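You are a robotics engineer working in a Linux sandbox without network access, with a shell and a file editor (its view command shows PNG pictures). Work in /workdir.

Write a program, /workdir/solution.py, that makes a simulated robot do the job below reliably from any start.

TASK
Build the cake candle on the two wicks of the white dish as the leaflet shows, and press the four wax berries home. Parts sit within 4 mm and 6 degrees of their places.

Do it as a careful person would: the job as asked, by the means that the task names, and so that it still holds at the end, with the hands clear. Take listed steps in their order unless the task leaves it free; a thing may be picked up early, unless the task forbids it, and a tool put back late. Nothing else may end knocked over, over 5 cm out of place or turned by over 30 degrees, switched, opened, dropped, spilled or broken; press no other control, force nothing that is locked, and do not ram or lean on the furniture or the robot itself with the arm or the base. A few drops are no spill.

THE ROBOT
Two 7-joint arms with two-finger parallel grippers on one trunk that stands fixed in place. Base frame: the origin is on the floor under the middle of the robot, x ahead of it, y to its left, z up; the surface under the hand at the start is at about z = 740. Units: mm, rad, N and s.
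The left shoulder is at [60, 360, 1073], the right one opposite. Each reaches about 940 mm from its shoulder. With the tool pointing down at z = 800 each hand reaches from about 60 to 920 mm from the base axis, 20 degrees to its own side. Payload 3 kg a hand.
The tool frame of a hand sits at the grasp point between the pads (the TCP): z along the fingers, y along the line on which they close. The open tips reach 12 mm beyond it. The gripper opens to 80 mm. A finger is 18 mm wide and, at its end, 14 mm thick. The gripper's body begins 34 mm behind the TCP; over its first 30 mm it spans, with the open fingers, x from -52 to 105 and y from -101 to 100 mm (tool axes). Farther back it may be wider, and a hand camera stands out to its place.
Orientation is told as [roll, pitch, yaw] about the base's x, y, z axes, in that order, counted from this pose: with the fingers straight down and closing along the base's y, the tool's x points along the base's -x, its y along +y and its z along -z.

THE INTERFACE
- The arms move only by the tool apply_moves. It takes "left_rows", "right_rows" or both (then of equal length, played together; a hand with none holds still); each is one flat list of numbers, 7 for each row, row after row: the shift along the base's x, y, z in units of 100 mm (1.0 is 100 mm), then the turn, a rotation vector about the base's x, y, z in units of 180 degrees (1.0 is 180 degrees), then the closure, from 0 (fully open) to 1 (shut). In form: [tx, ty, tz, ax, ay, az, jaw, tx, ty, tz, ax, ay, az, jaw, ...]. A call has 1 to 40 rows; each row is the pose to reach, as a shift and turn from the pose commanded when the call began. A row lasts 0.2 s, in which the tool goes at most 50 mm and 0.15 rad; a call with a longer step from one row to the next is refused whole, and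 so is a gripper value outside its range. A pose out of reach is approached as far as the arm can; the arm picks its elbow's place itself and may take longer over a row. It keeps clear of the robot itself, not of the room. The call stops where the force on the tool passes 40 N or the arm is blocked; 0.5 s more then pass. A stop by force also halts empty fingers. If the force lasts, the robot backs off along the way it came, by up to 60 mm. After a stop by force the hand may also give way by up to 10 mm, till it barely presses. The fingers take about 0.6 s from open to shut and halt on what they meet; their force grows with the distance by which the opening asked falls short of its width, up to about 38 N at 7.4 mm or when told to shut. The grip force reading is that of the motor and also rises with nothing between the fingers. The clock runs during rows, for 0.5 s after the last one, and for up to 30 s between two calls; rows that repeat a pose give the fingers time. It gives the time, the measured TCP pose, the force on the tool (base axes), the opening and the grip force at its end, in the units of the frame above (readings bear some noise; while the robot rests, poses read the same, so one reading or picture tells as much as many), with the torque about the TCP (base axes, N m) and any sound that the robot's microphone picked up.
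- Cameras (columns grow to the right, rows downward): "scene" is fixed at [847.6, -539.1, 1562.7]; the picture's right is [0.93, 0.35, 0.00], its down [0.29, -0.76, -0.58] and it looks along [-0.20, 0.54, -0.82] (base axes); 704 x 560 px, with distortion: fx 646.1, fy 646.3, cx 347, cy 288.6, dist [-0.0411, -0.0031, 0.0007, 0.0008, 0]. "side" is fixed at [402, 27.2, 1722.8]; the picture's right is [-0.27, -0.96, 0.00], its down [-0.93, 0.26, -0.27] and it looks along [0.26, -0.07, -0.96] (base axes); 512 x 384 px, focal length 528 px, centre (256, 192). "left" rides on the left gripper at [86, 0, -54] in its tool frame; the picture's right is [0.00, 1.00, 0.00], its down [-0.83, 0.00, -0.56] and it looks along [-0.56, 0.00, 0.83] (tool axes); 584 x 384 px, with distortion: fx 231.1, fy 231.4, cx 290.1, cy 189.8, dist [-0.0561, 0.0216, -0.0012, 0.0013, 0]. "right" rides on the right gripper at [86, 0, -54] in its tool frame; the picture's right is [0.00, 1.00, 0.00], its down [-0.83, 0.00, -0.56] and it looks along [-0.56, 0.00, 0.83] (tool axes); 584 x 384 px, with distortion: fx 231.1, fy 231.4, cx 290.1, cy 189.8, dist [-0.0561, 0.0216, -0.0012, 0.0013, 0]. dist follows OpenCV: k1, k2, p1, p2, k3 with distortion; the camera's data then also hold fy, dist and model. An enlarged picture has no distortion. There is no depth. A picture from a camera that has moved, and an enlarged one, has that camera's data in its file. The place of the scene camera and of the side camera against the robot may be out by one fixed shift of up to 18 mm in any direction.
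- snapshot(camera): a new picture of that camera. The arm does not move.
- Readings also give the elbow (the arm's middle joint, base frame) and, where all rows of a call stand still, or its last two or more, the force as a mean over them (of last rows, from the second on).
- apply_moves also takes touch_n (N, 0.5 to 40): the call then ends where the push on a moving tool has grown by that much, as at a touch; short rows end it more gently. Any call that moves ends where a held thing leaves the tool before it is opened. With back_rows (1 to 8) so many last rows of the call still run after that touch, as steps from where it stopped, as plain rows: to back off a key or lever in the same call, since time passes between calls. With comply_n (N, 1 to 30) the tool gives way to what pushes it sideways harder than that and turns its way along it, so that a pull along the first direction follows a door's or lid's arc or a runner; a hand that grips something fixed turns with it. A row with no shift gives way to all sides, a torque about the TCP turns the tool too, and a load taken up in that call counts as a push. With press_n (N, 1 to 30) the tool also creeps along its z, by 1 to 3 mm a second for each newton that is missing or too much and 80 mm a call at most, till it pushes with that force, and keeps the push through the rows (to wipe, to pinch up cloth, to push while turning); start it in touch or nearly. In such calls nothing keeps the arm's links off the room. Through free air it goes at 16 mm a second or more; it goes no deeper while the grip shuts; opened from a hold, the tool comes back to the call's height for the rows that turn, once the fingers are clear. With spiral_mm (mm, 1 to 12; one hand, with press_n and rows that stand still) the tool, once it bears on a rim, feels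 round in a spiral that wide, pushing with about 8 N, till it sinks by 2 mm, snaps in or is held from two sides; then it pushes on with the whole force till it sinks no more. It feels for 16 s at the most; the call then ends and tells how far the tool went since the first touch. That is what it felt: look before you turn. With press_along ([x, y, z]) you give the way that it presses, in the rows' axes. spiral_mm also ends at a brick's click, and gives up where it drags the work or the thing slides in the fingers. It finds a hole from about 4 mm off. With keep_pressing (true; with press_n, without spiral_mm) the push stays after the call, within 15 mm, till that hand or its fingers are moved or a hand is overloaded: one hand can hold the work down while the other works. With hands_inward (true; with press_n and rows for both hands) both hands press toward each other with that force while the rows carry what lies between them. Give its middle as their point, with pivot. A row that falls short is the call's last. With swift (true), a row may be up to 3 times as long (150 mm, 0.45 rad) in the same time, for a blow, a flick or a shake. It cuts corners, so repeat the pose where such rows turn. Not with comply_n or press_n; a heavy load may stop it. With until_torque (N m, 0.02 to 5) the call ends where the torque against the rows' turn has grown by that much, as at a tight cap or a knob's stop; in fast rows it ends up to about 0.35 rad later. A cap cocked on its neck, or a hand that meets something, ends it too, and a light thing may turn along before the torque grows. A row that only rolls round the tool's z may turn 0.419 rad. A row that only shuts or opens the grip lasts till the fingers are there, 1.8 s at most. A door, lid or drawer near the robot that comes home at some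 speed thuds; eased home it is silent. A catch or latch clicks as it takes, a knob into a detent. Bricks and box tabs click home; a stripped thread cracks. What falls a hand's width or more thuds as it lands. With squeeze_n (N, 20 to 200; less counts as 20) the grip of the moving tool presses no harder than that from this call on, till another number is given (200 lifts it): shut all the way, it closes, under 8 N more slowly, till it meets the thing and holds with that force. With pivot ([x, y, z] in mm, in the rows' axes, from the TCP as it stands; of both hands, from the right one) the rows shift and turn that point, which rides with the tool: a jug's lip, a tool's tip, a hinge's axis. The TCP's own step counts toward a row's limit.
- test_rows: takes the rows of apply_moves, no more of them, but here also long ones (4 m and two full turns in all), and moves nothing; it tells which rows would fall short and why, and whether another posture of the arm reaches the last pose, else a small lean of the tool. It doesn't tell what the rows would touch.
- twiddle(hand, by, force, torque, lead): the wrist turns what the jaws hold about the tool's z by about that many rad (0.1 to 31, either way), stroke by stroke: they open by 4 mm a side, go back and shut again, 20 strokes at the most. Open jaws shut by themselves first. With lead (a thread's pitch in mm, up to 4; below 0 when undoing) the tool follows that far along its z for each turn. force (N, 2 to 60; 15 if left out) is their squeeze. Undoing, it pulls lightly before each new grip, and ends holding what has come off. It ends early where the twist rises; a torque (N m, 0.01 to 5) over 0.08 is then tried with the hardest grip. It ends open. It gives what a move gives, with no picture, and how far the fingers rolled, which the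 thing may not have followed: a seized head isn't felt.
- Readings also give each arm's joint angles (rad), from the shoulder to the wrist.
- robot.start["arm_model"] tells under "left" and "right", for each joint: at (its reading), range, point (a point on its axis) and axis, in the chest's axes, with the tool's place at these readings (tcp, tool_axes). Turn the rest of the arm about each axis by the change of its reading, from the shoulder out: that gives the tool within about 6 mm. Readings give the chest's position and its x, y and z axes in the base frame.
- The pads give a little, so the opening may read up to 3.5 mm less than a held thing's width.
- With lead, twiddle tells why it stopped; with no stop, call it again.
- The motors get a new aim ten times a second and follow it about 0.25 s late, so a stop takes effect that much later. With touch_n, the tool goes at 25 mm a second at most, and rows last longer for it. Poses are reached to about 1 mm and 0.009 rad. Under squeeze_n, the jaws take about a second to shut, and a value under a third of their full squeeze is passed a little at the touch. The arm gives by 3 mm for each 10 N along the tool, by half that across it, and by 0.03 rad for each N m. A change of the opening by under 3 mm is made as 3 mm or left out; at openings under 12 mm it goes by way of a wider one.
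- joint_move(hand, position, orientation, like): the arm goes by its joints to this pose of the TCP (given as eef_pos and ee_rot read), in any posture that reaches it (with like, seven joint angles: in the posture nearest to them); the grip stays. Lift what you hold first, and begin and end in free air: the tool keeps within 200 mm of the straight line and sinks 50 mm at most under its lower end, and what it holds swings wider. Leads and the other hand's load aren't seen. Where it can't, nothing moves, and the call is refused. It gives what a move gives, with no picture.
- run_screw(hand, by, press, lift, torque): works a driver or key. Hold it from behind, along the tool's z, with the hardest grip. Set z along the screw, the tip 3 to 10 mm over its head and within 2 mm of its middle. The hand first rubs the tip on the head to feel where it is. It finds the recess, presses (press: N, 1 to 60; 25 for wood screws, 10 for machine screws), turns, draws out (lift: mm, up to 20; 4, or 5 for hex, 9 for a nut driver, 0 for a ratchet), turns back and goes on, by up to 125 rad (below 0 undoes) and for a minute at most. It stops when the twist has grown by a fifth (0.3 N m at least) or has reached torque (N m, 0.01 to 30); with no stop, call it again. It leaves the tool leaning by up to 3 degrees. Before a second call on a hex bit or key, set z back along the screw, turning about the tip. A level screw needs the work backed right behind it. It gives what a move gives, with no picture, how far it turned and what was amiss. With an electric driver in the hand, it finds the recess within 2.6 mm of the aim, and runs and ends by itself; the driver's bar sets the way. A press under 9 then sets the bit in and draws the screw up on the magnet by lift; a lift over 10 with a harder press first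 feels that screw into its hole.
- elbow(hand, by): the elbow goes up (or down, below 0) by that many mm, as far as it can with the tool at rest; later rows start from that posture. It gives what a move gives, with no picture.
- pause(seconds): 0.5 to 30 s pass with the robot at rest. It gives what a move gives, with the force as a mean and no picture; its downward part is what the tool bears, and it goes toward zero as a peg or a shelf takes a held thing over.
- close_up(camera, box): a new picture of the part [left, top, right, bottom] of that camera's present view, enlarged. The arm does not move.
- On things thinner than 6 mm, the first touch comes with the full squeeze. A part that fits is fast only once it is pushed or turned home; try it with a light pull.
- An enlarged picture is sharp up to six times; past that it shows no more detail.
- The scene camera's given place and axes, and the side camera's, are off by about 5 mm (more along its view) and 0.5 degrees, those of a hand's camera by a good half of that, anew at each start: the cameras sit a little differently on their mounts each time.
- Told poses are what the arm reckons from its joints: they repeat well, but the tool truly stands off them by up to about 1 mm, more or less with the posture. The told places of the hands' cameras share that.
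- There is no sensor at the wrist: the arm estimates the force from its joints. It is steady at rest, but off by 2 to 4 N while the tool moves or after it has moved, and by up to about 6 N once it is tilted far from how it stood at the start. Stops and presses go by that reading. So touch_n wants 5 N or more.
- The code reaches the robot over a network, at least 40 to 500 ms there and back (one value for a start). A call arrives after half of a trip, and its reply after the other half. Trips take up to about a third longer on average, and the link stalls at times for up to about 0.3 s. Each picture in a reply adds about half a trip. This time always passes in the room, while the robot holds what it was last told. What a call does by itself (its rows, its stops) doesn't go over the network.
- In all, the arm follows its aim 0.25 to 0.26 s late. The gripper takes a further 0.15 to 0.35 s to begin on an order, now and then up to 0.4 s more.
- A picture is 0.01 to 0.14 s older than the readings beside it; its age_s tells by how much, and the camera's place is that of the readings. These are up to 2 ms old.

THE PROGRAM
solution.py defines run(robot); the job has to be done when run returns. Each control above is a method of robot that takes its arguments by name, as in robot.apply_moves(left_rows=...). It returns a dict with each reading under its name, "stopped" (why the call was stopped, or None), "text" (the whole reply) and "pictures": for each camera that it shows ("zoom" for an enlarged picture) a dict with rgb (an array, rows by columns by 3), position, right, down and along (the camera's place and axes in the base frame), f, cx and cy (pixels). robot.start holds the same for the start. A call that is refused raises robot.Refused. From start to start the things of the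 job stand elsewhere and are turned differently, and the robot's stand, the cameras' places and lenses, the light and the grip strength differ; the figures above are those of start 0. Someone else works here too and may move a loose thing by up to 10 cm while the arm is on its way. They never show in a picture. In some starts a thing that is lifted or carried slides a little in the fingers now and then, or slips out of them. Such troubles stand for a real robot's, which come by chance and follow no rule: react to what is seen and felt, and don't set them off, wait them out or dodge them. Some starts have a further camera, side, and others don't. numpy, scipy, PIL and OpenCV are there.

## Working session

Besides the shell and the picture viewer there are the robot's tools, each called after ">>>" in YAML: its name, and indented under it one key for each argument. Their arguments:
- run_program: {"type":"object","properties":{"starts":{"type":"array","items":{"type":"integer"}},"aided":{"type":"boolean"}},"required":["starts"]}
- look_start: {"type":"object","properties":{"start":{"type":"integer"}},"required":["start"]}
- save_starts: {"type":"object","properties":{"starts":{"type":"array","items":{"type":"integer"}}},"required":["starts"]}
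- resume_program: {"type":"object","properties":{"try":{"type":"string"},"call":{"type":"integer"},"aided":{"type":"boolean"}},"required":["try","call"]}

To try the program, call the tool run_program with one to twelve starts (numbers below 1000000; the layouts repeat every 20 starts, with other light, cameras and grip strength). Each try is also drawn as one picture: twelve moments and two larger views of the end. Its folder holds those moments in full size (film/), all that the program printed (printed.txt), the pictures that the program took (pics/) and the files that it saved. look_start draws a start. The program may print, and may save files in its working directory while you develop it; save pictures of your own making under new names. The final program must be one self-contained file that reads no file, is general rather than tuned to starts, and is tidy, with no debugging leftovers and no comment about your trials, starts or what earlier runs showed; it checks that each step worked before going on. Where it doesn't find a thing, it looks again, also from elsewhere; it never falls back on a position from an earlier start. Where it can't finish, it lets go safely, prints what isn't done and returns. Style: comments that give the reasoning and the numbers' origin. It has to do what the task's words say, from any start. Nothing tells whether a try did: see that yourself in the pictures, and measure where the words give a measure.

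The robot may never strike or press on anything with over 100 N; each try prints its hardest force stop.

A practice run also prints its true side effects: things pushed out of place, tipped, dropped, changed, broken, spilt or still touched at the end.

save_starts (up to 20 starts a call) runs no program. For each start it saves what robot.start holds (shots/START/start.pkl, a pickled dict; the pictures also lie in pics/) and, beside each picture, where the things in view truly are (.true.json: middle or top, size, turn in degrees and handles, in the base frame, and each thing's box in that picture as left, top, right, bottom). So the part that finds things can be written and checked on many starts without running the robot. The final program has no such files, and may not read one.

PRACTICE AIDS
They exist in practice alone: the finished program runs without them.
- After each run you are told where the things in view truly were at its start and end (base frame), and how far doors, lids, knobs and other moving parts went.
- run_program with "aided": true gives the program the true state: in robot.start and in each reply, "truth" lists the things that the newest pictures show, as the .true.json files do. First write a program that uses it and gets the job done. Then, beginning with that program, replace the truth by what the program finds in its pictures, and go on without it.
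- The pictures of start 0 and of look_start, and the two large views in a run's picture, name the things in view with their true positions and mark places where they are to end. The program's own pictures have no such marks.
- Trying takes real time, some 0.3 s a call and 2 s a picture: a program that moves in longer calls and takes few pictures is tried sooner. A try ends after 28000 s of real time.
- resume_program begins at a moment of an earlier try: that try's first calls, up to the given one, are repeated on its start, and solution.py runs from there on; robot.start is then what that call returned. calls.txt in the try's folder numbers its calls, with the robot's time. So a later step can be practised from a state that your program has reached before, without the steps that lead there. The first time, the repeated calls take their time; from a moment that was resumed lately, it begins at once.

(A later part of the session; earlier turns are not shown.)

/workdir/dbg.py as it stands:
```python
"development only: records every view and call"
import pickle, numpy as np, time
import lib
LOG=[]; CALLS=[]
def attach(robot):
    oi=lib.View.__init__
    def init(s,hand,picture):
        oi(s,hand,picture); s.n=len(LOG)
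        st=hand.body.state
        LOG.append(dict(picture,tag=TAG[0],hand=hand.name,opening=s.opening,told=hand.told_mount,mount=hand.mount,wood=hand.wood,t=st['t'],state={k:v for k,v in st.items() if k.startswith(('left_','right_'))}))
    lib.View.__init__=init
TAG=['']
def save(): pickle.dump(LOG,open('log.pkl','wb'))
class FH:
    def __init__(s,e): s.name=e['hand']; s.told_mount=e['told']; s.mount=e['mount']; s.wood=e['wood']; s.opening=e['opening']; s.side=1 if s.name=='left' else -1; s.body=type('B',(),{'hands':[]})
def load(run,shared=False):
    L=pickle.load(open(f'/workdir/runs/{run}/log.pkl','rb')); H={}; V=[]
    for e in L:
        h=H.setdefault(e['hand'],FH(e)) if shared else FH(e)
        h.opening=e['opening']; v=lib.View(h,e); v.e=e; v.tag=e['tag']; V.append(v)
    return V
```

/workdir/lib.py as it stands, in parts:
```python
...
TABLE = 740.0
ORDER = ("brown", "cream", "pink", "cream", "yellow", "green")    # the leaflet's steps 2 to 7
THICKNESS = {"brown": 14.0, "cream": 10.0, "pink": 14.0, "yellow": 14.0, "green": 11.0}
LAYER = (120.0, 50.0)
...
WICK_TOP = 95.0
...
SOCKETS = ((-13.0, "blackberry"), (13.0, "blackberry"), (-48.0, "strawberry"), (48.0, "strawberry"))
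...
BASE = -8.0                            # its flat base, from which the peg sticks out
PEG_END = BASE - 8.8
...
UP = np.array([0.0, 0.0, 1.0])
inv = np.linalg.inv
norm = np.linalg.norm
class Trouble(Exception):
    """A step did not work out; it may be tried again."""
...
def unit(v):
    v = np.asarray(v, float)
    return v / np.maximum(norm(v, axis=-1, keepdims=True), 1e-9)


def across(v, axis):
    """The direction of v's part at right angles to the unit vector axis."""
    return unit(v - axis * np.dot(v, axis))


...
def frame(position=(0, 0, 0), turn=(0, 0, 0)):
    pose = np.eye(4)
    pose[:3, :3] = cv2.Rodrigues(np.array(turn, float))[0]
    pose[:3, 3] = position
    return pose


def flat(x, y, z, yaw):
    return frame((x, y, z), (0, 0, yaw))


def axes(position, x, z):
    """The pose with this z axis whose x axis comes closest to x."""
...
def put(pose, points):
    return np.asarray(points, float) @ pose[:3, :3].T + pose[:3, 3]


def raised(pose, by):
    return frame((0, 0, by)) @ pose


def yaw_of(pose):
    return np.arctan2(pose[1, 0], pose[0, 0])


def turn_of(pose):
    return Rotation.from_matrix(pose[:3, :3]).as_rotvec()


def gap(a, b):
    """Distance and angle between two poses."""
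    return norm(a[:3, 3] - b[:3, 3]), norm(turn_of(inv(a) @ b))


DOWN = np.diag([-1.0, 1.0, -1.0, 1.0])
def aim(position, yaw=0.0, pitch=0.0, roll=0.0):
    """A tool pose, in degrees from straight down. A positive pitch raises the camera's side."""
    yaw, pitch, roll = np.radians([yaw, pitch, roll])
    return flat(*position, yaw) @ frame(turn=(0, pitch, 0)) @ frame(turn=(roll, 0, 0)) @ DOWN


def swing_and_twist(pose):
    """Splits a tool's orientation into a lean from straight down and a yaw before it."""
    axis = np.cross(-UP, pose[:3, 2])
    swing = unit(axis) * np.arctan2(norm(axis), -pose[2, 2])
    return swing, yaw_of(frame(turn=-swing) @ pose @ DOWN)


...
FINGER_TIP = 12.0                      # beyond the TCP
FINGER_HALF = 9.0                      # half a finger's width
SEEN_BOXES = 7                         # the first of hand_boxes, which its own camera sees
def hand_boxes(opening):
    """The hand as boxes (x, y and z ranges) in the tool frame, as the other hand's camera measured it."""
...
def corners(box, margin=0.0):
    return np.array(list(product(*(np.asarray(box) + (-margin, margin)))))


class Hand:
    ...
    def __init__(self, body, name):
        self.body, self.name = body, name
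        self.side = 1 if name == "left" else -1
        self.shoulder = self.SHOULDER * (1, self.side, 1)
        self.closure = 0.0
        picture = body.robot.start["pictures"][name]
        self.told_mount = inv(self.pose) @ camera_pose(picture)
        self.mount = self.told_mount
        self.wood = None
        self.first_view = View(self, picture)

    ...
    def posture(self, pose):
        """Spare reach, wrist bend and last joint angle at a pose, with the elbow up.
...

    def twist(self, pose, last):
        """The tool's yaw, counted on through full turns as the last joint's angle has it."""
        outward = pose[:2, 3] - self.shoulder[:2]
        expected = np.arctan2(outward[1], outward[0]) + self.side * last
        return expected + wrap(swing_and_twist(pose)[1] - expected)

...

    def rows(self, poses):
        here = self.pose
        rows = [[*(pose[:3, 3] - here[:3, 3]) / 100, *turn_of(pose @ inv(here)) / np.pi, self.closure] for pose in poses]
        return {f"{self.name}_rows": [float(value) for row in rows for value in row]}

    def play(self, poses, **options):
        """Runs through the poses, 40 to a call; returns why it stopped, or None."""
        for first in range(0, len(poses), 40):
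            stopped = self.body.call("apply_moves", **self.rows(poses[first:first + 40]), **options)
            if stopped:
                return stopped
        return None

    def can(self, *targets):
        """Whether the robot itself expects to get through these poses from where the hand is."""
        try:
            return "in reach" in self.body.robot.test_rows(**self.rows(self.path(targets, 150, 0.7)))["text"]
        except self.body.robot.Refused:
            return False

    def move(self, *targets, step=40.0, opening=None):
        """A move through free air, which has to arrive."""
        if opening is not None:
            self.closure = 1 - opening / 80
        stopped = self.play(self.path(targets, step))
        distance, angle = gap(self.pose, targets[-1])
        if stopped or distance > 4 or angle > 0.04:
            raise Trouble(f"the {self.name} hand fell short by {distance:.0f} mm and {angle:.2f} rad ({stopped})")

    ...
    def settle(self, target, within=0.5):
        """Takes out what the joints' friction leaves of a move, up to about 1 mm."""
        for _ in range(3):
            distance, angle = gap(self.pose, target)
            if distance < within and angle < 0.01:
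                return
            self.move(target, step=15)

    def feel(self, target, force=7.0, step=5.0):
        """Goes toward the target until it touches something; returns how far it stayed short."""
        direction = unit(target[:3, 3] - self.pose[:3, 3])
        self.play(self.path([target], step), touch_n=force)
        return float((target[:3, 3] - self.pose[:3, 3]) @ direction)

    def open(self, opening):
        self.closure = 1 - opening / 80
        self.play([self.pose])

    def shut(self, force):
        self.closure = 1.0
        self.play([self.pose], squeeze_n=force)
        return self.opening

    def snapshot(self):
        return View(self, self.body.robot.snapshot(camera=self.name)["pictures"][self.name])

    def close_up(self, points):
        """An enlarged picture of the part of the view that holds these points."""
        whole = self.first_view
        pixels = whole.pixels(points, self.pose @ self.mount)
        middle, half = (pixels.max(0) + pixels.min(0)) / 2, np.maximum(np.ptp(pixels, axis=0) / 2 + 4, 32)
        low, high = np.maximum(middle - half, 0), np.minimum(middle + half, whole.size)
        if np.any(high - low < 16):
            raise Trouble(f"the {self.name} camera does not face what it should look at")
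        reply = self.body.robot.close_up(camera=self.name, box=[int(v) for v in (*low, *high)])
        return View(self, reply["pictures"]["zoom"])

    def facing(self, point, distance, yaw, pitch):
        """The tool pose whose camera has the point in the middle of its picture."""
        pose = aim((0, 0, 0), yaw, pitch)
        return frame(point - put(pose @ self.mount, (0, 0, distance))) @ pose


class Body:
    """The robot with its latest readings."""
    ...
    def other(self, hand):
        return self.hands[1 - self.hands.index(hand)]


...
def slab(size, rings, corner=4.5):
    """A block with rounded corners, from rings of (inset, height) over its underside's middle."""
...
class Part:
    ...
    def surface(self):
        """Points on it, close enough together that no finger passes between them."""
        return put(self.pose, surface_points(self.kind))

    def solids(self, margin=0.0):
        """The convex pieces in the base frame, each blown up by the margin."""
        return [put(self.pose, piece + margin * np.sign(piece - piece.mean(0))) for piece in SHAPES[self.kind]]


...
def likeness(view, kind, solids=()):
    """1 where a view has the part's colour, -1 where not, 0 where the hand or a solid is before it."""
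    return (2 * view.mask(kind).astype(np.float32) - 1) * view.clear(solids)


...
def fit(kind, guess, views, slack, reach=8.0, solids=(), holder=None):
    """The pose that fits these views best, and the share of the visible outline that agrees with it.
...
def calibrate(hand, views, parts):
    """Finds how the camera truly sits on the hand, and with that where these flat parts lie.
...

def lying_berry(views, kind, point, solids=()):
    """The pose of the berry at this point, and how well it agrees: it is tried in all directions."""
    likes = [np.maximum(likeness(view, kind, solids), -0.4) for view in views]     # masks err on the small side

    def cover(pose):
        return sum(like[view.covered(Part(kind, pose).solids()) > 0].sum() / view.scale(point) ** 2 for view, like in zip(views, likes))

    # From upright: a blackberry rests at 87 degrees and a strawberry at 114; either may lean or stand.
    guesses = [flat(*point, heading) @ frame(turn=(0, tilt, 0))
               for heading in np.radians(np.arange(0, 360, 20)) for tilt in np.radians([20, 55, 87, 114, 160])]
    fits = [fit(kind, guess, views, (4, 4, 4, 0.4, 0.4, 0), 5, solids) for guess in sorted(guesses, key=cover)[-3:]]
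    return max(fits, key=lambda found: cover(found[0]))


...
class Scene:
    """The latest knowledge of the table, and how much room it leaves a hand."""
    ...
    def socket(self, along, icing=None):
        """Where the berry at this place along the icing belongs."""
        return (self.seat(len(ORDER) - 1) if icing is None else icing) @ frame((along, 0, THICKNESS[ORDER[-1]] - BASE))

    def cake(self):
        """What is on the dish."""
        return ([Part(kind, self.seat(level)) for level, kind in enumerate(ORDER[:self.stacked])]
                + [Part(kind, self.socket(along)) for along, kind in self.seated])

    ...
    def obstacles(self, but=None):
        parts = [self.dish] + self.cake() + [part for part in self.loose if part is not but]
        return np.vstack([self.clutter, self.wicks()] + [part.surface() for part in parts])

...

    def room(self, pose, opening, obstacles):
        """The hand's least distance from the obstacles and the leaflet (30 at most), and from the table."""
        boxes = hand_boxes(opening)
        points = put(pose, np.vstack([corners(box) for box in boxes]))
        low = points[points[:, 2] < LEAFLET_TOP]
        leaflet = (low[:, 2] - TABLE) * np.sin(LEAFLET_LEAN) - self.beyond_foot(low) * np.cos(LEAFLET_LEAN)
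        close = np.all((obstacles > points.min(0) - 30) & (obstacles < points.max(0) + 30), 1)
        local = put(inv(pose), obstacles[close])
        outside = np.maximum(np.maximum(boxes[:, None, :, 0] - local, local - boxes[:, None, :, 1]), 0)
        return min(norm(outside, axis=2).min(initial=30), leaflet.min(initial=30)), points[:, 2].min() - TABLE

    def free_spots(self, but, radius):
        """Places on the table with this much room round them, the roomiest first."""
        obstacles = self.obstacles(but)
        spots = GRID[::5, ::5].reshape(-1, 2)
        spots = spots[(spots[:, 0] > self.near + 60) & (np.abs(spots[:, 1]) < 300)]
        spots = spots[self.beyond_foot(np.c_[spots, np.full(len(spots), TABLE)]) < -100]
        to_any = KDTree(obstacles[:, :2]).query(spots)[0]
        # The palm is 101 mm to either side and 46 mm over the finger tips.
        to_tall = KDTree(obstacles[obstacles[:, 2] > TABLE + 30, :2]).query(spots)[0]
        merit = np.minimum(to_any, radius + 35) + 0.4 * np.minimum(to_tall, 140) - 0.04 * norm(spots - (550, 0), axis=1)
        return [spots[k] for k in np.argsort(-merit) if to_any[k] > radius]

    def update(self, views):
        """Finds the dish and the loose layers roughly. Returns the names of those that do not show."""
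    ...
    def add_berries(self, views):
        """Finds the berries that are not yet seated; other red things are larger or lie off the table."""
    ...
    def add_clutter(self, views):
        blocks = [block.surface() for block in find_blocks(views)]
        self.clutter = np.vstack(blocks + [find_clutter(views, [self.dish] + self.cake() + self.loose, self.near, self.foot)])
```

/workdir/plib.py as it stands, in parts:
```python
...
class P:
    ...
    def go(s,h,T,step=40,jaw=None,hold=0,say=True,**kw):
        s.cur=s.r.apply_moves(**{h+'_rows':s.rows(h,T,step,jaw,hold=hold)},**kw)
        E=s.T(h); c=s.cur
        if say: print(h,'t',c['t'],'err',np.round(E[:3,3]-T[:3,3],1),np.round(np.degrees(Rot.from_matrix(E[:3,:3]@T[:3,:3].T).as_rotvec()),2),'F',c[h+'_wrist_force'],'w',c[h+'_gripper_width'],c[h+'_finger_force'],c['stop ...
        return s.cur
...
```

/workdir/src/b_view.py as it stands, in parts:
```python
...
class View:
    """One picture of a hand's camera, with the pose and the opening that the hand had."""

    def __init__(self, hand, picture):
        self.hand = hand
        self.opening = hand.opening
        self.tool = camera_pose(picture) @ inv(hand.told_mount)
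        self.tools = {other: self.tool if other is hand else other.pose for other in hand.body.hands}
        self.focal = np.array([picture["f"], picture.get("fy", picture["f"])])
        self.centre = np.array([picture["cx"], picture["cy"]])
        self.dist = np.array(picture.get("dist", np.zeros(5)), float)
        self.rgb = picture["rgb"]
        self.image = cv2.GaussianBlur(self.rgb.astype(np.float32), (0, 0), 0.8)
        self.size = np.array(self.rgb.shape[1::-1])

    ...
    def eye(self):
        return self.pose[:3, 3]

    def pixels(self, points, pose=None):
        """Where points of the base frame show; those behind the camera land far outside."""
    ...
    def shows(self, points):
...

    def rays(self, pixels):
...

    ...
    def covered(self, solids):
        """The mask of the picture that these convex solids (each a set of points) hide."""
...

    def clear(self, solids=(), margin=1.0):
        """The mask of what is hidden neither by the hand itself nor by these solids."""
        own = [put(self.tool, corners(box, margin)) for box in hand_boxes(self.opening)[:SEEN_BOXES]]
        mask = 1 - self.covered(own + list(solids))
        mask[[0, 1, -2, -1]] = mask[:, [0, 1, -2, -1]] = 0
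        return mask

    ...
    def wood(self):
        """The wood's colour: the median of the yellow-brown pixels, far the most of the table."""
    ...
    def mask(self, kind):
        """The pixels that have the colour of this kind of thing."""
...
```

View /workdir/tmp/s.png

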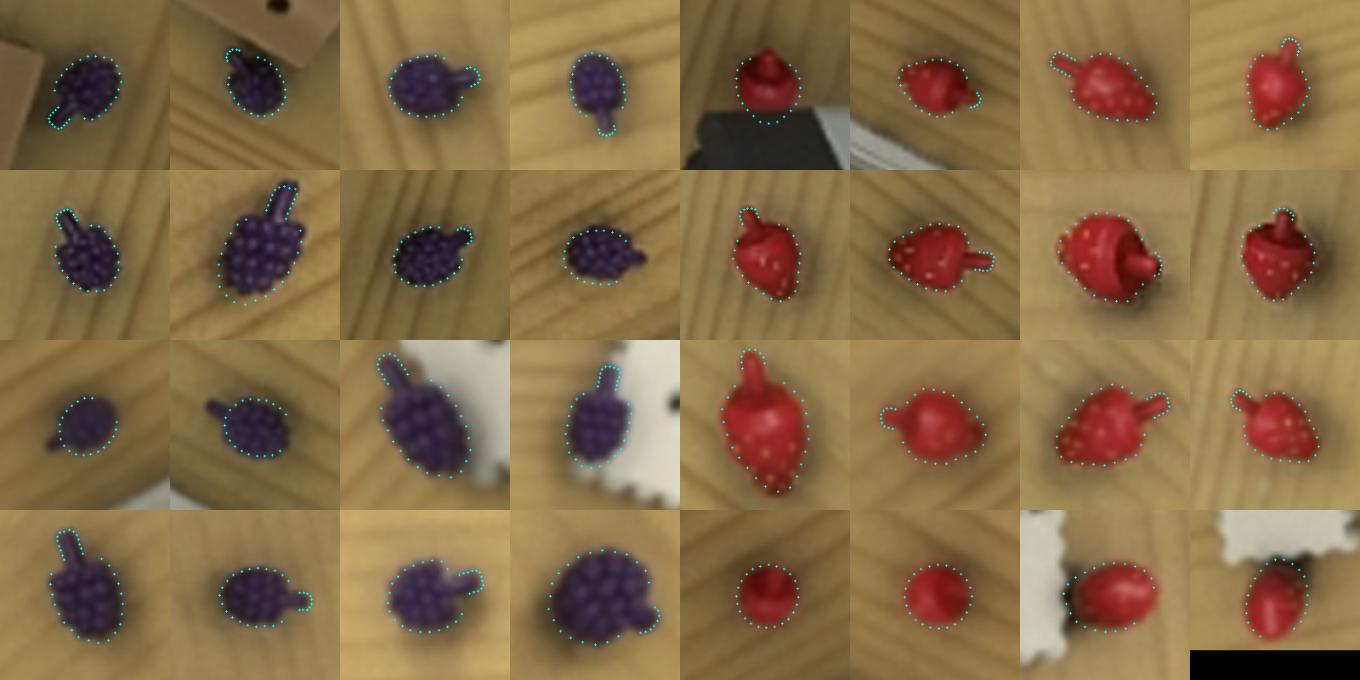

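```bash
cd /workdir; python - <<'EOF'
s=open('src/a_base.py').read()
a=s.index('def swing_and_twist')
s=s[:a]+'''def yaw_and_lean(pose):
    """Splits a tool's orientation into a yaw and a lean (a rotation vector) that turns with it."""
    axis = np.cross(-UP, pose[:3, 2])
    lean = unit(axis) * np.arctan2(norm(axis), -pose[2, 2])
    yaw = yaw_of(frame(turn=-lean) @ pose @ DOWN)
    return yaw, put(flat(0, 0, 0, -yaw), lean)


'''
s=s.replace('''def yaw_of(''','''def at_least(pose, z):
    return raised(pose, max(0.0, z - pose[2, 3]))


def yaw_of(''')
open('src/a_base.py','w').write(s)

s=open('src/c_hand.py').read()
a=s.index('    def twist(self'); b=s.index('    def rows(self')
s=s[:a]+'''    def full_yaw(self, pose, last):
        """The tool's yaw, counted on through full turns as the last joint's angle has it."""
        outward = pose[:2, 3] - self.shoulder[:2]
        expected = np.arctan2(outward[1], outward[0]) + self.side * last
        return expected + wrap(yaw_and_lean(pose)[0] - expected)

    def path(self, targets, step=40.0, turn=0.13):
        """Poses along straight lines through the targets, turning the way the wrist can."""
        poses, start = [], self.pose
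        yaw, lean = self.full_yaw(start, self.reading("joint angles")[6]), yaw_and_lean(start)[1]
        for end in targets:
            distance, angle = gap(start, end)
            new_yaw, new_lean = yaw_and_lean(end)
            new_yaw = yaw + wrap(new_yaw - yaw) if angle < 0.3 else self.full_yaw(end, self.posture(end)[2])
            count = int(max(distance / step, (abs(new_yaw - yaw) + norm(new_lean - lean)) / turn)) + 1
            for part in np.arange(1, count + 1) / count:
                position = start[:3, 3] + part * (end[:3, 3] - start[:3, 3])
                poses.append(flat(*position, yaw + part * (new_yaw - yaw)) @ frame(turn=lean + part * (new_lean - lean)) @ DOWN)
            start, yaw, lean = end, new_yaw, new_lean
        return poses

'''+s[b:]
s=s.replace('''        self.closure = 0.0
''','''        self.closure = 0.0
        self.load = None               # the Part that it holds, with its pose in the tool frame
''')
s=s.replace('''        self.closure = 1 - opening / 80
        self.play([self.pose])
''','''        self.closure, self.load = 1 - opening / 80, None
        self.play([self.pose])
''')
s=s.replace('''    def snapshot(self):''','''    def fingers(self):
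        return [put(self.pose, corners(box, 1)) for box in hand_boxes(self.opening)[:SEEN_BOXES]]

    def snapshot(self):''')
s=s.replace('''    def close_up(self, points):
        """An enlarged picture of the part of the view that holds these points."""''','''    def close_up(self, points, before=()):
        """An enlarged picture of the part of the view that holds these points, with solids before them."""''')
s=s.replace('''return View(self, reply["pictures"]["zoom"])''','''return View(self, reply["pictures"]["zoom"], before)''')
open('src/c_hand.py','w').write(s)

s=open('src/b_view.py').read()
s=s.replace('''    def __init__(self, hand, picture):
        self.hand = hand
''','''    def __init__(self, hand, picture, before=()):
        self.hand, self.before = hand, list(before)
''')
s=s.replace("self.covered(own + list(solids))","self.covered(own + self.before + list(solids))")
open('src/b_view.py','w').write(s)

s=open('src/e_find.py').read()
s=s.replace('''def lying_berry(views, kind, point, solids=()):''','''def berry_near(views, kind, point):
    """The middle of the berry that these close views show within 25 mm of the point."""
    rows, sums = [np.eye(3) * 0.02], [point * 0.02]        # with one view, the distance stays as it was
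    for view in views:
        scale = view.scale(point)
        # Wearing 3.5 mm off the blob takes away the peg and parts berries that touch.
        body = cv2.distanceTransform(ndimage.binary_fill_holes(view.mask(kind)).astype(np.uint8), cv2.DIST_L2, 3) > 3.5 * scale
        middles = cv2.connectedComponentsWithStats(body.astype(np.uint8))[3][1:]
        misses = norm(middles - view.pixels(point), axis=1) / scale
        if misses.min(initial=99) > 25:
            raise Trouble(f"the {kind} is not where it was")
        ray = view.rays(middles[np.argmin(misses)])[0]
        rows.append(np.eye(3) - np.outer(ray, ray))
        sums.append(rows[-1] @ view.eye)
    return np.linalg.lstsq(np.vstack(rows), np.concatenate(sums), rcond=None)[0]


def lying_berry(views, kind, point):''')
s=s.replace("likeness(view, kind, solids), -0.4","likeness(view, kind), -0.4").replace("(4, 4, 4, 0.4, 0.4, 0), 5, solids)","(4, 4, 4, 0.4, 0.4, 0), 5)")
open('src/e_find.py','w').write(s)

s=open('src/f_scene.py').read()
s=s.replace('''        parts = [self.dish] + self.cake() + [part for part in self.loose if part is not but]
        return np.vstack([self.clutter, self.wicks()] + [part.surface() for part in parts])''','''        parts = [self.dish] + self.cake() + self.loose
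        return np.vstack([self.clutter, self.wicks()] + [part.surface() for part in parts if part is not but])''')
s=s.replace('''    def room(self, pose, opening, obstacles):
        """The hand's least distance from the obstacles and the leaflet (30 at most), and from the table."""
        boxes = hand_boxes(opening)
''','''    def room(self, pose, opening, obstacles, load=None):
        """A hand's least distance from the obstacles and the leaflet (30 at most), and from the table."""
        boxes = hand_boxes(opening)
        if load is not None:
            held = np.vstack(load.solids())
            boxes = np.r_[boxes, [np.c_[held.min(0), held.max(0)]]]
''')
s=s.replace('''    def free_spots(self, but, radius):''','''    def free_spots(self, radius):''').replace("obstacles = self.obstacles(but)\n        spots","obstacles = self.obstacles()\n        spots")
open('src/f_scene.py','w').write(s)

s=open('dbg.py').read()
s=s.replace("def init(s,hand,picture):\n        oi(s,hand,picture)","def init(s,hand,picture,before=()):\n        oi(s,hand,picture,before)").replace("LOG.append(dict(picture,tag=TAG[0],","LOG.append(dict(picture,before=before,tools={h.name:p for h,p in s.tools.items()},tag=TAG[0],").replace("v=lib.View(h,e);","v=lib.View(h,e,e.get('before',()));")
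open('dbg.py','w').write(s)
EOF
cat > src/g_job.py <<'EOF'
# ---------------------------------------------------------------------------------------------
# The job
# ---------------------------------------------------------------------------------------------
CRUISE = TABLE + 140       # with the TCP this high, a held part clears the finished cake
HOVER = 50.0               # the last look at a part is taken from this far over its grasp
LAYER_OPENING = 63.0       # leaves 6.5 mm to either side; neighbours may lie close
LAYER_SQUEEZE = 30.0
BERRY_SQUEEZE = 20.0       # the least there is; the full 38 N crush a berry
BODY_GRIP = 6.0            # the TCP's place along a berry's axis that leaves its base 2 mm clear of the tips
ATTEMPTS = 6
# Left-hand survey poses (position, yaw, pitch) that see the table's middle from five sides.
SURVEY = (((600, 170, 1000), 0, 12), ((660, 40, 990), 35, 0), ((660, 60, 980), -75, 25),
          ((590, 250, 990), -165, 34), ((560, 330, 980), -70, 5))


@dataclass(eq=False)
class Grasp:
    cost: float            # about 1 for each thing that is a little awkward
    hand: Hand
    pose: np.ndarray
    opening: float
    readings: tuple        # the least and the greatest opening that it may read when shut
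    by_peg: bool = False


def around(point, radius):
    return point + corners([(-radius, radius)] * 3) * 0.75


class Job:
    def __init__(self, robot):
        self.body = Body(robot)
        self.hands = self.body.hands
        self.scene = Scene()
        self.calibrated = False

    # -- Getting about --------------------------------------------------------------------------
    def is_free(self, hand, pose, obstacles, margin, opening=None):
        room = self.scene.room(pose, opening or hand.opening, obstacles, hand.load)
        return min(room) >= margin and np.isfinite(hand.strain(pose))

    def travel(self, hand, target, opening=None):
        """Goes straight up, across and straight down, by way of the table's middle if need be."""
        start, obstacles = hand.pose, self.scene.obstacles()
        widest = max(hand.opening, opening or 0)
        middle = np.array([530, np.clip((start[1, 3] + target[1, 3]) / 2, -250, 250), 0])
        for z, turns in product(CRUISE + np.array([0, 40, 100]), ([], [target], [start], [start, target])):
            stops = [frame(middle + z * UP, turn_of(pose)) for pose in turns]
            route = [at_least(start, z), *stops, at_least(target, z)]
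            climb = len(hand.path(route[:1], 25))
            if all(self.is_free(hand, pose, obstacles, 10, widest) for pose in hand.path(route, 25)[climb:]) and hand.can(*route):
                hand.move(route[0])
                hand.move(*route[1:], target, opening=opening)
                return
        raise Trouble(f"the {hand.name} hand has no free way")

    def park(self, hand):
        """Out of the other hand's way and out of its pictures."""
        target = aim((480, 420 * hand.side, 1050))
        if gap(hand.pose, target)[0] < 10:
            return
        if self.scene.dish is None or hand.pose[2, 3] > CRUISE + 90 and hand.pose[0, 3] < 680:
            hand.move(target)
        else:
            self.travel(hand, target)

    def stereo(self, hand, point, margin=5):
        """Close-ups of a berry from either side of where the hand is, as far out as there is room."""
        here, obstacles, views = hand.pose, self.scene.obstacles(), []
        for side in (-1, 1):
            sideways = unit(here[:3, 1] * (1, 1, 0)) * side
            pose = here
            for _ in range(4):
                if self.is_free(hand, frame(10 * sideways) @ pose, obstacles, margin):
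                    pose = frame(10 * sideways) @ pose
            hand.move(pose)
            views.append(hand.close_up(around(point, 30)))
        hand.move(here)
        return views

    # -- Knowing the table ----------------------------------------------------------------------
    def survey(self):
        views = []
        for hand in self.hands:
            self.park(self.body.other(hand))
            own = []
            for (x, y, z), yaw, pitch in SURVEY:
                hand.move(aim((x, y * hand.side, z), yaw * hand.side, pitch), opening=80)
                own.append(hand.snapshot())
            self.park(hand)
            for _ in range(2):         # the second round starts from a better idea of the wood
                hand.wood = np.median([view.wood() for view in own], 0)
            views += own
        scene = self.scene
        scene.update(views)
        if not self.calibrated:
            for hand in self.hands:
                calibrate(hand, [view for view in views if view.hand is hand], [scene.dish] + scene.loose)
            self.calibrated = True
            scene.update(views)
        for part in [scene.dish] + scene.loose:
            hidden = [solid for other in scene.cake() for solid in other.solids(3)]
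            part.pose = fit(part.kind, part.pose, [view for view in views if view.shows(part.place)], (5, 5, 0, 0, 0, 0.1), 8, hidden)[0]
        scene.add_berries(views)
        scene.add_clutter(views)

    def lying(self, kind):
        """The loose part of this kind that lies nearest to the dish."""
        parts = [part for part in self.scene.loose if part.kind == kind]
        if not parts:
            raise Trouble(f"no {kind} shows")
        return min(parts, key=lambda part: norm(part.place - self.scene.dish.place))

    # -- Taking up and setting down ---------------------------------------------------------------
    def choose(self, part, grasps):
        """The least awkward grasp that the arm reaches and that has room."""
        obstacles, rated = self.scene.obstacles(part), []
        for grasp in grasps:
            distance, angle = gap(grasp.hand.pose, raised(grasp.pose, HOVER))
            grasp.cost += min(distance / 60 + 2 * angle, 0.8) + 0.1 * (grasp.hand.side * grasp.pose[1, 3] < 0)
            grasp.cost += grasp.hand.strain(grasp.pose) + grasp.hand.strain(at_least(grasp.pose, CRUISE))
        for grasp in sorted(grasps, key=lambda grasp: grasp.cost):
            if np.isinf(grasp.cost) or (len(rated) > 5 and grasp.cost > min(rated)[0]):
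                break
            room, height = self.scene.room(grasp.pose, grasp.opening, obstacles)
            if room > 1.2 and height > 1.2:
                rated.append((grasp.cost + max(0, 8 - room) ** 2 / 16, len(rated), grasp))
        for _, _, grasp in sorted(rated)[:12]:
            if grasp.hand.can(at_least(grasp.pose, CRUISE), grasp.pose):
                return grasp
        raise Trouble(f"there is no room to take the {part.kind}")

    def measure(self, hand, part):
        """Looks closely at a lying part from over it."""
        if part.is_berry:
            views = self.stereo(hand, part.place)
            pose, agreement = lying_berry(views, part.kind, berry_near(views, part.kind, part.place))
        else:
            berries = [solid for other in self.scene.loose if other.is_berry for solid in other.solids(2)]
            pose, agreement = fit(part.kind, part.pose, [hand.snapshot()], (8, 8, 0.3, 0, 0, 0.15), 10, berries)
        note('measure', part.kind, pose[:3, 3], gap(pose, part.pose), np.degrees(np.arccos(pose[2, 2])), agreement)
        if agreement < 0.55:
            raise Trouble(f"the {part.kind} is not where it was")
        part.pose = pose

    def take(self, part, grasps):
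        """Takes up a part by the best of grasps(part), looking again when the hand is over it."""
        grasp = self.choose(part, grasps(part))
        for _ in range(4):
            hand = grasp.hand
            self.park(self.body.other(hand))
            self.travel(hand, raised(grasp.pose, HOVER), grasp.opening)
            self.measure(hand, part)
            earlier, grasp = grasp, self.choose(part, grasps(part))
            distance, angle = gap(earlier.pose, grasp.pose)
            if grasp.hand is hand and distance < 9 and angle < 0.3:
                break
        else:
            raise Trouble(f"the {part.kind} keeps looking different")
        note('grasp', hand.name, grasp.cost, grasp.by_peg, grasp.pose[:3, 3], np.degrees(yaw_and_lean(grasp.pose)[1]), self.scene.room(grasp.pose, grasp.opening, self.scene.obstacles(part)))
        hand.move(raised(grasp.pose, HOVER - 10), opening=grasp.opening)
        if hand.feel(grasp.pose) > 3:
            raise Trouble(f"the fingers met something on their way round the {part.kind}")
        hand.settle(grasp.pose)
        reading = hand.shut(BERRY_SQUEEZE if part.is_berry else LAYER_SQUEEZE)
        note('shut', reading, hand.reading('finger_force'))
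        if not grasp.readings[0] < reading < grasp.readings[1]:
            hand.open(grasp.opening)
            raise Trouble(f"the fingers shut to {reading:.0f} mm on the {part.kind}")
        hand.load = Part(part.kind, inv(hand.pose) @ part.pose)
        self.scene.loose.remove(part)
        hand.move(raised(hand.pose, 25), step=10)
        self.check_grip(hand)
        return grasp

    def check_grip(self, hand):
        if not hand.holding:
            raise Trouble(f"the {hand.load.kind} slipped out of the {hand.name} hand")

    def set_down(self, hand):
        """Lays what the hand holds on a free part of the table."""
        load, obstacles = hand.load, self.scene.obstacles()
        opening = hand.opening + 12
        # A layer is laid flat. A berry is let down by an upright hand and topples as it will.
        grip = DOWN if load.is_berry else inv(load.pose)
        lowest = put(grip, np.vstack([*load.solids(), corners(hand_boxes(0)[0], 1)]))[:, 2].min()
        yaws = sorted(np.radians(np.arange(0, 360, 30)), key=lambda yaw: gap(flat(0, 0, 0, yaw) @ grip, hand.pose)[1])
        for spot, yaw in product(self.scene.free_spots(24 if load.is_berry else 34)[:200], yaws):
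            pose = flat(*spot, TABLE - lowest, yaw) @ grip
            if hand.strain(pose) < 0.5 and self.scene.room(pose, opening, obstacles, load)[0] > 7:
                break
        else:
            raise Trouble(f"there is no room to lay down the {load.kind}")
        self.travel(hand, raised(pose, 35))
        hand.feel(pose)
        self.check_grip(hand)
        self.scene.loose.append(Part(load.kind, hand.pose @ load.pose))
        hand.open(opening)
        hand.move(raised(hand.pose, HOVER))

    # -- The layers -------------------------------------------------------------------------------
    def release(self, hand, grip, obstacles):
        """How the hand with this grip (its pose on the layer) best lets go: cost, turn and height.

        Under the palm the wicks' ends would meet the hand before the lowest layers are down, so
        those slide the last 30 mm or less, guided by the wicks.
        """
        options = [(np.inf, 0, 0)]
        for turn in (0, np.pi):
            pose = self.scene.seat(self.scene.stacked) @ flat(0, 0, 0, turn) @ grip
            strain = hand.strain(pose) + hand.strain(at_least(pose, CRUISE))
            for lift in np.arange(0, 42 if np.isfinite(strain) else 0, 3):
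                if self.scene.room(raised(pose, lift), LAYER_OPENING, obstacles)[0] > 1.5:
                    options.append((strain + lift / 60 + 0.02 * gap(pose, hand.pose)[1], turn, lift))
                    break
        return min(options)

    def layer_grasps(self, layer):
        grasps, wicks = [], self.scene.wicks()
        for offset, pitch, hand in product((0, 14, -14, 28, -28, 42, -42), (0, 12, -12, 24, -24), self.hands):
            # The tips' lowest corner ends 2.5 mm over the underside, below the cream's beads.
            height = 2.5 + FINGER_TIP * np.cos(np.radians(pitch)) + FINGER_HALF * abs(np.sin(np.radians(pitch)))
            grip = aim((offset, 0, height), 0, pitch)
            # A hand that cannot reach the dish may still bring the layer nearer.
            cost = abs(offset) / 35 + abs(pitch) / 30 + min(self.release(hand, grip, wicks)[0], 9)
            grasps += [Grasp(cost, hand, layer.pose @ flat(0, 0, 0, turn) @ grip, LAYER_OPENING, (45, 53)) for turn in (0, np.pi)]
        return grasps

    def sight_dish(self, hand, view):
        """Measures the dish anew, from what shows of it past the cake and the hand's load."""
        scene = self.scene
        hidden = [solid for part in scene.cake() for solid in part.solids(3)]
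        if hand.load is not None:
            hidden += [put(view.tool, solid) for solid in hand.load.solids(2)]
        pose, agreement = fit("dish", scene.dish.pose, [view], (5, 5, 0.3, 0, 0, 0.1), 6, hidden)
        note('dish', pose[:3, 3], gap(pose, scene.dish.pose), agreement)
        if agreement < 0.55:
            return False
        scene.dish.pose = pose
        return True

    def thread(self, hand):
        """Lowers the held layer over the wicks and lets go of it."""
        scene, layer = self.scene, hand.load
        cost, turn, _ = self.release(hand, inv(layer.pose), scene.obstacles(scene.dish))
        if np.isinf(cost):
            raise Trouble(f"the {hand.name} hand cannot bring the {layer.kind} to the dish")

        def with_underside_at(z):
            seat = scene.seat(scene.stacked)
            return raised(seat, z - seat[2, 3]) @ flat(0, 0, 0, turn) @ inv(layer.pose)

        tips = TABLE + WICK_TOP
        self.travel(hand, with_underside_at(tips + 14))
        for _ in range(6):
            self.check_grip(hand)
            view = hand.snapshot()
            pose, agreement = fit(layer.kind, layer.pose, [view], (8, 0.5, 2, 0.01, 0.1, 0.02), 10, holder=hand)
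            note('held', put(inv(layer.pose), pose[:3, 3]), np.degrees(turn_of(inv(layer.pose) @ pose)), agreement)
            if agreement < 0.5:
                raise Trouble(f"the {layer.kind} does not sit in the hand as it did")
            layer.pose = pose
            if not self.sight_dish(hand, view):
                # The layer may be hiding it: look past the layer's side.
                here = hand.pose
                self.travel(hand, at_least(here @ frame((-30, -90 * np.sign(here[0, 1]), 0)), CRUISE + 20))
                if not self.sight_dish(hand, hand.snapshot()):
                    raise Trouble("the dish is not where it was")
                self.travel(hand, with_underside_at(tips + 14))
            distance, angle = gap(hand.pose, with_underside_at(tips + 14))
            if distance > 4 or angle > 0.05:
                hand.move(with_underside_at(tips + 14))
                continue
            hand.move(with_underside_at(tips + 4), step=5)
            hand.settle(with_underside_at(tips + 4))
            lift = self.release(hand, inv(layer.pose), scene.obstacles(scene.dish))[2]
            # Wicks that miss the holes stop the layer at their tips, 24 mm or more short.
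            short = hand.feel(with_underside_at(scene.seat(scene.stacked)[2, 3] + lift), 6, 4)
            note('thread', lift, short, hand.reading('wrist_force'))
            self.check_grip(hand)
            if short < 8:
                break
            hand.move(with_underside_at(tips + 14), step=15)
        else:
            raise Trouble(f"the {layer.kind} does not go over the wicks")
        hand.open(LAYER_OPENING)
        hand.move(at_least(hand.pose, CRUISE), step=20)

    def add_layer(self):
        scene = self.scene
        layer = self.lying(ORDER[scene.stacked])
        for berry in [part for part in scene.loose if part.is_berry]:
            if KDTree(layer.surface()).query(berry.surface())[0].min() < 3.5:       # lies on it or leans on it
                self.set_down(self.take(berry, self.body_grasps).hand)
        hand = self.take(layer, self.layer_grasps).hand
        self.thread(hand)
        view, seat = hand.snapshot(), scene.seat(scene.stacked)
        face = view.covered([put(seat, slab(LAYER, [(5, THICKNESS[layer.kind])]))]) * view.clear() > 0
        note('face', view.mask(layer.kind)[face].mean())
        if view.mask(layer.kind)[face].mean() < 0.7:
            raise Trouble(f"the {layer.kind} does not show on the cake")
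        scene.stacked += 1

    # -- The berries ------------------------------------------------------------------------------
    def peg_grasps(self, berry):
        """Grasps on the peg alone, with the body beside the fingers, on the side away from the camera."""
        axis, grasps = berry.pose[:3, 2], []
        if abs(axis[2]) > 0.7:
            return grasps
        for pitch, roll, depth, hand in product((0, 9, -9), (0, 10, -10, 20, -20), (5, 7, 8.5), self.hands):
            # The pads' edge keeps 2.4 mm off the base, whose rim comes nearer in a slanted grasp.
            edge = put(berry.pose, (0, 0, BASE - 2.4 - 7.5 * abs(np.tan(np.radians(pitch)))))
            square = axes(edge, -axis, across(-UP, axis))
            pose = square @ frame(turn=(np.radians(roll), 0, 0)) @ frame(turn=(0, np.radians(pitch), 0)) @ frame((FINGER_HALF, 0, -depth))
            grasps.append(Grasp(abs(pitch) / 8 + abs(roll) / 20 + (depth - 5) / 4, hand, pose, 16, (2, 7), True))
        return grasps

    def body_grasps(self, berry):
        """Grasps round the body, to move it to where there is room; best across its axis."""
        axis, grasps = berry.pose[:3, 2], []
        heading = np.degrees(np.arctan2(axis[1], axis[0]))
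        leans = ((0, 0), (15, 0), (-15, 0), (30, 0), (-30, 0), (0, 12), (0, -12), (15, 12), (15, -12), (-15, 12), (-15, -12))
        for yaw, (pitch, roll), depth in product(range(0, 360, 15), leans, (4.5, 7, 9)):
            pose = aim(berry.place, heading + yaw, pitch, roll) @ frame((0, 0, -depth))
            widths = put(inv(pose), berry.surface())[:, 1]
            pose = pose @ frame((0, (widths.max() + widths.min()) / 2, 0))
            cost = 4 + 3 * (axis @ pose[:3, 1]) ** 2 + abs(pitch) / 40 + abs(roll) / 15 + (depth - 4.5) / 4
            grasps += [Grasp(cost, hand, pose, np.ptp(widths) + 9, (13, 34)) for hand in self.hands]
        return grasps

    def hand_over(self, giver):
        """Offers the berry that is held by its peg to the other hand, which takes it from the tip."""
        taker, obstacles, kind = self.body.other(giver), self.scene.obstacles(), giver.load.kind

        def taking(offer, berry):
            return axes(put(berry, (0, 0, BODY_GRIP)), offer[:3, 2], -berry[:3, 2])

        # The hands meet at right angles, leaning toward each other, low over a free part of the table.
        spots = self.scene.free_spots(35)[:240:4]
        for height, spot, swing in product((75, 110, 150, 190), spots, (0, 25, -25)):
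            offer = aim((*spot, TABLE + height), -90 * giver.side + swing, -48)
            grasp = taking(offer, offer @ giver.load.pose)
            ready = grasp @ frame((0, 0, -50))
            poses = ((giver, offer), (giver, offer @ frame((0, 0, -60))), (taker, grasp), (taker, ready))
            if all(hand.strain(pose) < 0.2 and self.is_free(hand, pose, obstacles, 15, 40) for hand, pose in poses):
                break
        else:
            raise Trouble("there is no room for the hands to meet")
        self.travel(giver, offer)
        self.travel(taker, ready, 34)
        self.check_grip(giver)
        guess = giver.pose @ giver.load.pose
        views = self.stereo(taker, guess[:3, 3])
        guess[:3, 3] = berry_near(views, kind, guess[:3, 3])
        berry, agreement = fit(kind, guess, views, (3, 3, 3, 0.15, 0.15, 0), 5)
        note('offer', offer[:3, 3], put(inv(giver.pose @ giver.load.pose), berry[:3, 3]), np.degrees(np.arccos(berry[:3, 2] @ guess[:3, 2])), agreement)
        if agreement < 0.5 or berry[:3, 2] @ offer[:3, 0] > -0.87:
            raise Trouble(f"the {kind} has turned in the fingers")
        grasp = taking(offer, berry)
        taker.move(grasp @ frame((0, 0, -25)))
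        if taker.feel(grasp) > 3:
            raise Trouble("the hands met too early")
        taker.settle(grasp)
        self.check_grip(giver)
        reading = taker.shut(BERRY_SQUEEZE)
        note('taken', reading, taker.reading('finger_force'))
        if not 14 < reading < 23:
            taker.open(34)
            raise Trouble(f"the fingers shut to {reading:.0f} mm on the {kind}")
        taker.load = Part(kind, inv(taker.pose) @ berry)
        giver.open(20)
        giver.move(offer @ frame((0, 0, -60)), step=20)
        self.check_grip(taker)
        return taker

    def inspect(self, hand):
        """Measures how the peg sticks out of the hand: the other hand's camera sees it from two sides."""
        watcher, berry = self.body.other(hand), hand.load
        place = np.array([np.clip(hand.pose[0, 3], 480, 620), np.clip(hand.pose[1, 3], -120, 120), CRUISE + 5])
        # At this pitch the camera looks level; at 230 mm its fingers clear the turning palm.
        self.travel(watcher, watcher.facing(place - 20 * UP, 230, -90 * watcher.side, -56))
        views = []
        for yaw in (-40, -140):
            self.travel(hand, aim(place, yaw * hand.side))
            views.append(watcher.close_up(around(put(hand.pose @ berry.pose, (0, 0, BASE)), 25), hand.fingers()))
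        views.append(hand.close_up(around(put(hand.pose, berry.place), 25)))
        self.check_grip(hand)
        pose, agreement = fit(berry.kind, berry.pose, views, (3, 1, 3, 0.2, 0.2, 0), 6, holder=hand)
        note('inspect', berry.place, pose[:3, 3], pose[:3, 2], put(pose, (0, 0, PEG_END)), agreement)
        if agreement < 0.5 or pose[2, 2] > -0.9:
            raise Trouble(f"the {berry.kind} is askew in the hand")
        berry.pose = axes(pose[:3, 3], (1, 0, 0), pose[:3, 2])
        self.park(watcher)

    def sight_icing(self, hand, view, guess):
        hidden = [solid for part in self.scene.cake() if part.is_berry for solid in part.solids(2)]
        if hand.load is not None:
            hidden += [put(view.tool, solid) for solid in hand.load.solids(2)]
        pose, agreement = fit(ORDER[-1], guess, [view], (3, 3, 0.7, 0.003, 0.003, 0.05), 6, hidden)
        note('icing', pose[:3, 3], gap(pose, guess), agreement)
        if agreement < 0.55:
            raise Trouble("the cake is not where it was")
        return pose

    def insert(self, hand, along):
        """Sets the held berry's peg in a socket. The fingers close across the cake, clear of the wicks."""
        scene, berry = self.scene, hand.load
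        icing = scene.seat(len(ORDER) - 1)

        def with_berry(height, turn):
            return raised(scene.socket(along, icing), height) @ flat(0, 0, 0, turn) @ inv(berry.pose)

        # Of two easy ways round, that with the camera over the cake's middle sees more of it.
        turn = min((0, np.pi), key=lambda turn: hand.strain(with_berry(0, turn)) + 0.1 * np.sign(along) * np.cos(turn))
        self.travel(hand, with_berry(32, turn))
        self.check_grip(hand)
        view = hand.snapshot()
        icing = self.sight_icing(hand, view, icing)
        pose, agreement = fit(berry.kind, berry.pose, [hand.close_up(around(put(hand.pose, berry.place), 25))], (1, 1, 1, 0, 0, 0), 5, holder=hand)
        note('still', pose[:3, 3] - berry.place, agreement)
        hand.move(with_berry(12, turn), step=10)
        hand.settle(with_berry(12, turn), 0.4)
        short = hand.feel(with_berry(-1, turn), 6, 2)
        note('insert', short, hand.reading('wrist_force'), hand.opening, self.body.state['text'][-200:])
        return icing, turn

    def add_berry(self, along, kind):
        for _ in range(3):
            grasp = self.take(self.lying(kind), lambda berry: self.peg_grasps(berry) + self.body_grasps(berry))
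            if grasp.by_peg:
                break
            self.set_down(grasp.hand)
        else:
            raise Trouble(f"the {kind}'s peg cannot be reached")
        hand = self.hand_over(grasp.hand)
        self.inspect(hand)
        return hand, self.insert(hand, along)
EOF
./build.sh
cat >> dbg.py <<'EOF'
def fmt(x):
    if isinstance(x,(tuple,list,np.ndarray)) and np.ndim(x)>0: return '['+' '.join(fmt(y) for y in x)+']'
    if isinstance(x,(float,np.floating,np.ndarray)): return f'{float(x):.2f}' if abs(x)<10 else f'{float(x):.1f}'
    return str(x)
NOTES=[]
def note(*a):
    NOTES.append(f'{len(LOG)-1} c{NC[0]} '+' '.join(fmt(x) for x in a))
NC=[0]
lib.note=note
def count(robot):
    for n in('apply_moves','snapshot','close_up','test_rows','pause','joint_move','elbow'):
        def wrap(f):
            def g(*a,**k):
                NC[0]+=1; r=f(*a,**k)
                t=r.get('text','') if isinstance(r,dict) else ''
                if 'sound' in t or 'heard' in t or 'click' in t or 'thud' in t: note('SOUND',[l for l in t.split('\n') if any(w in l for w in('sound','heard','click','thud'))])
                return r
            return g
        setattr(robot,n,wrap(getattr(robot,n)))
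def finish():
    save(); open('notes.txt','w').write('\n'.join(NOTES)+'\n')
EOF
cat > solution.py <<'EOF'
import sys; sys.path.insert(0,'/workdir')
from lib import *
import dbg, pickle
def run(robot):
    dbg.attach(robot); dbg.count(robot); job=Job(robot)
    try:
        job.survey()
        while job.scene.stacked<6: job.add_layer()
        hand,(icing,turn)=job.add_berry(*SOCKETS[0])
        for f in (8,12,16,20):
            hand.play([hand.pose]*6,press_n=f); dbg.note('press',f,hand.pose[:3,3],hand.reading('wrist_force'),hand.opening,job.body.state['text'][-250:])
        hand.open(28); hand.move(raised(hand.pose,40)); hand.snapshot()
    finally: dbg.finish()
EOF
```

```text
(no output)
```

>>> run_program:
  starts: [4]

```text
start 4: the program crashed; ended at 264 s after 215 calls; force stops 0; side effects: cc berry1 broken; picture: runs/013_start4/film.png
truly, at the start (base frame, mm): wicked cake dish middle [647.0, -22.0, 787.0], turned -91.0 degrees; brown wax sponge middle [771.0, 161.0, 747.0], turned -90.0 degrees; wax cream layer middle [521.0, -148.0, 745.0], turned -8.0 degrees; pink wax sponge middle [544.0, -253.0, 747.0], turned -27.0 degrees; wax cream layer middle [547.0, 174.0, 745.0], turned -85.0 degrees; yellow wax sponge middle [465.0, -7.0, 747.0], turned -63.0 degrees; green wax icing middle [708.0, -201.0, 746.0], turned -177.0 degrees; wax strawberry middle [561.0, 60.0, 750.0], turned 103.0 degrees; wax blackberry middle [634.0, 103.0, 749.0], turned 118.0 degrees; wax blackberry middle [432.0, -126.0, 749.0], turned -75.0 degrees; wax strawberry middle [684.0, -139.0, 750.0], turned 4.0 degrees; red tape gun middle [603.0, 326.0, 769.0], turned 0.0 degrees; brown carton right wall middle [570.0, 505.0, 744.0], turned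 to 2.0 degrees (shut 90.0, open 0.0); brown carton right bottom flap middle [490.0, 505.0, 744.0], turned to -0.0 degrees (shut 90.0, open 0.0); brown carton right top flap middle [650.0, 505.0, 744.0], turned to -0.0 degrees (shut 90.0, open 0.0); brown carton back wall middle [570.0, 535.0, 750.0], turned to 178.0 degrees (shut 90.0, open 0.0)
truly, at the end (base frame, mm): wicked cake dish middle [647.0, -21.0, 787.0], turned -91.0 degrees; brown wax sponge middle [647.0, -21.0, 756.0], turned -91.0 degrees; wax cream layer middle [648.0, -22.0, 768.0], turned 90.0 degrees; pink wax sponge middle [647.0, -21.0, 780.0], turned 89.0 degrees; wax cream layer middle [648.0, -20.0, 792.0], turned -91.0 degrees; yellow wax sponge middle [648.0, -21.0, 804.0], turned -91.0 degrees; green wax icing middle [647.0, -20.0, 816.0], turned 89.0 degrees; wax strawberry middle [561.0, 60.0, 750.0], turned 103.0 degrees; wax blackberry middle [647.0, -33.0, 827.0], turned 97.0 degrees; wax blackberry middle [432.0, -126.0, 749.0], turned -75.0 degrees; wax strawberry middle [684.0, -139.0, 750.0], turned 4.0 degrees; berry block middle [740.0, -15.0, 748.0], turned -90.0 degrees; cake candle leaflet middle [960.0, -27.0, 873.0], turned -91.0 degrees; brown carton right bottom flap middle [490.0, 505.0, 744.0], turned to -0.0 degrees (shut 90.0, open 0.0); brown carton back bottom flap middle [486.0, 535.0, 750.0], turned to 0.0 degrees (shut 90.0, open 0.0); brown carton right wall middle [570.0, 505.0, 744.0], turned to 2.0 degrees (shut 90.0, open 0.0)
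truly, parts that move: brown carton right wall turns from 90 (shut) to 0 (open) degrees: 2 at the start, 2 to 2 on the way, 2 at the end; brown carton right bottom flap turns from 90 (shut) to 0 (open) degrees: -0 at the start, -0 to -0 on the way, -0 at the end; brown carton right top flap turns from 90 (shut) to 0 (open) degrees: -0 at the start, -0 to -0 on the way, -0 at the end; brown carton back wall turns from 90 (shut) to 0 (open) degrees: 178 at the start, 178 to 178 on the way, 178 at the end; brown carton back bottom flap turns from 90 (shut) to 0 (open) degrees: 0 at the start, 0 to 0 on the way, 0 at the end
Traceback (most recent call last):
  File "solution.py", line 12, in run
    hand.open(28); hand.move(raised(hand.pose,40)); hand.snapshot()
                   ~~~~~~~~~^^^^^^^^^^^^^^^^^^^^^^
  File "/workdir/lib.py", line 393, in move
    raise Trouble(f"the {self.name} hand fell short by {distance:.0f} mm and {angle:.2f} rad ({stopped})")
lib.Trouble: the right hand fell short by 10 mm and 0.01 rad (None)
```

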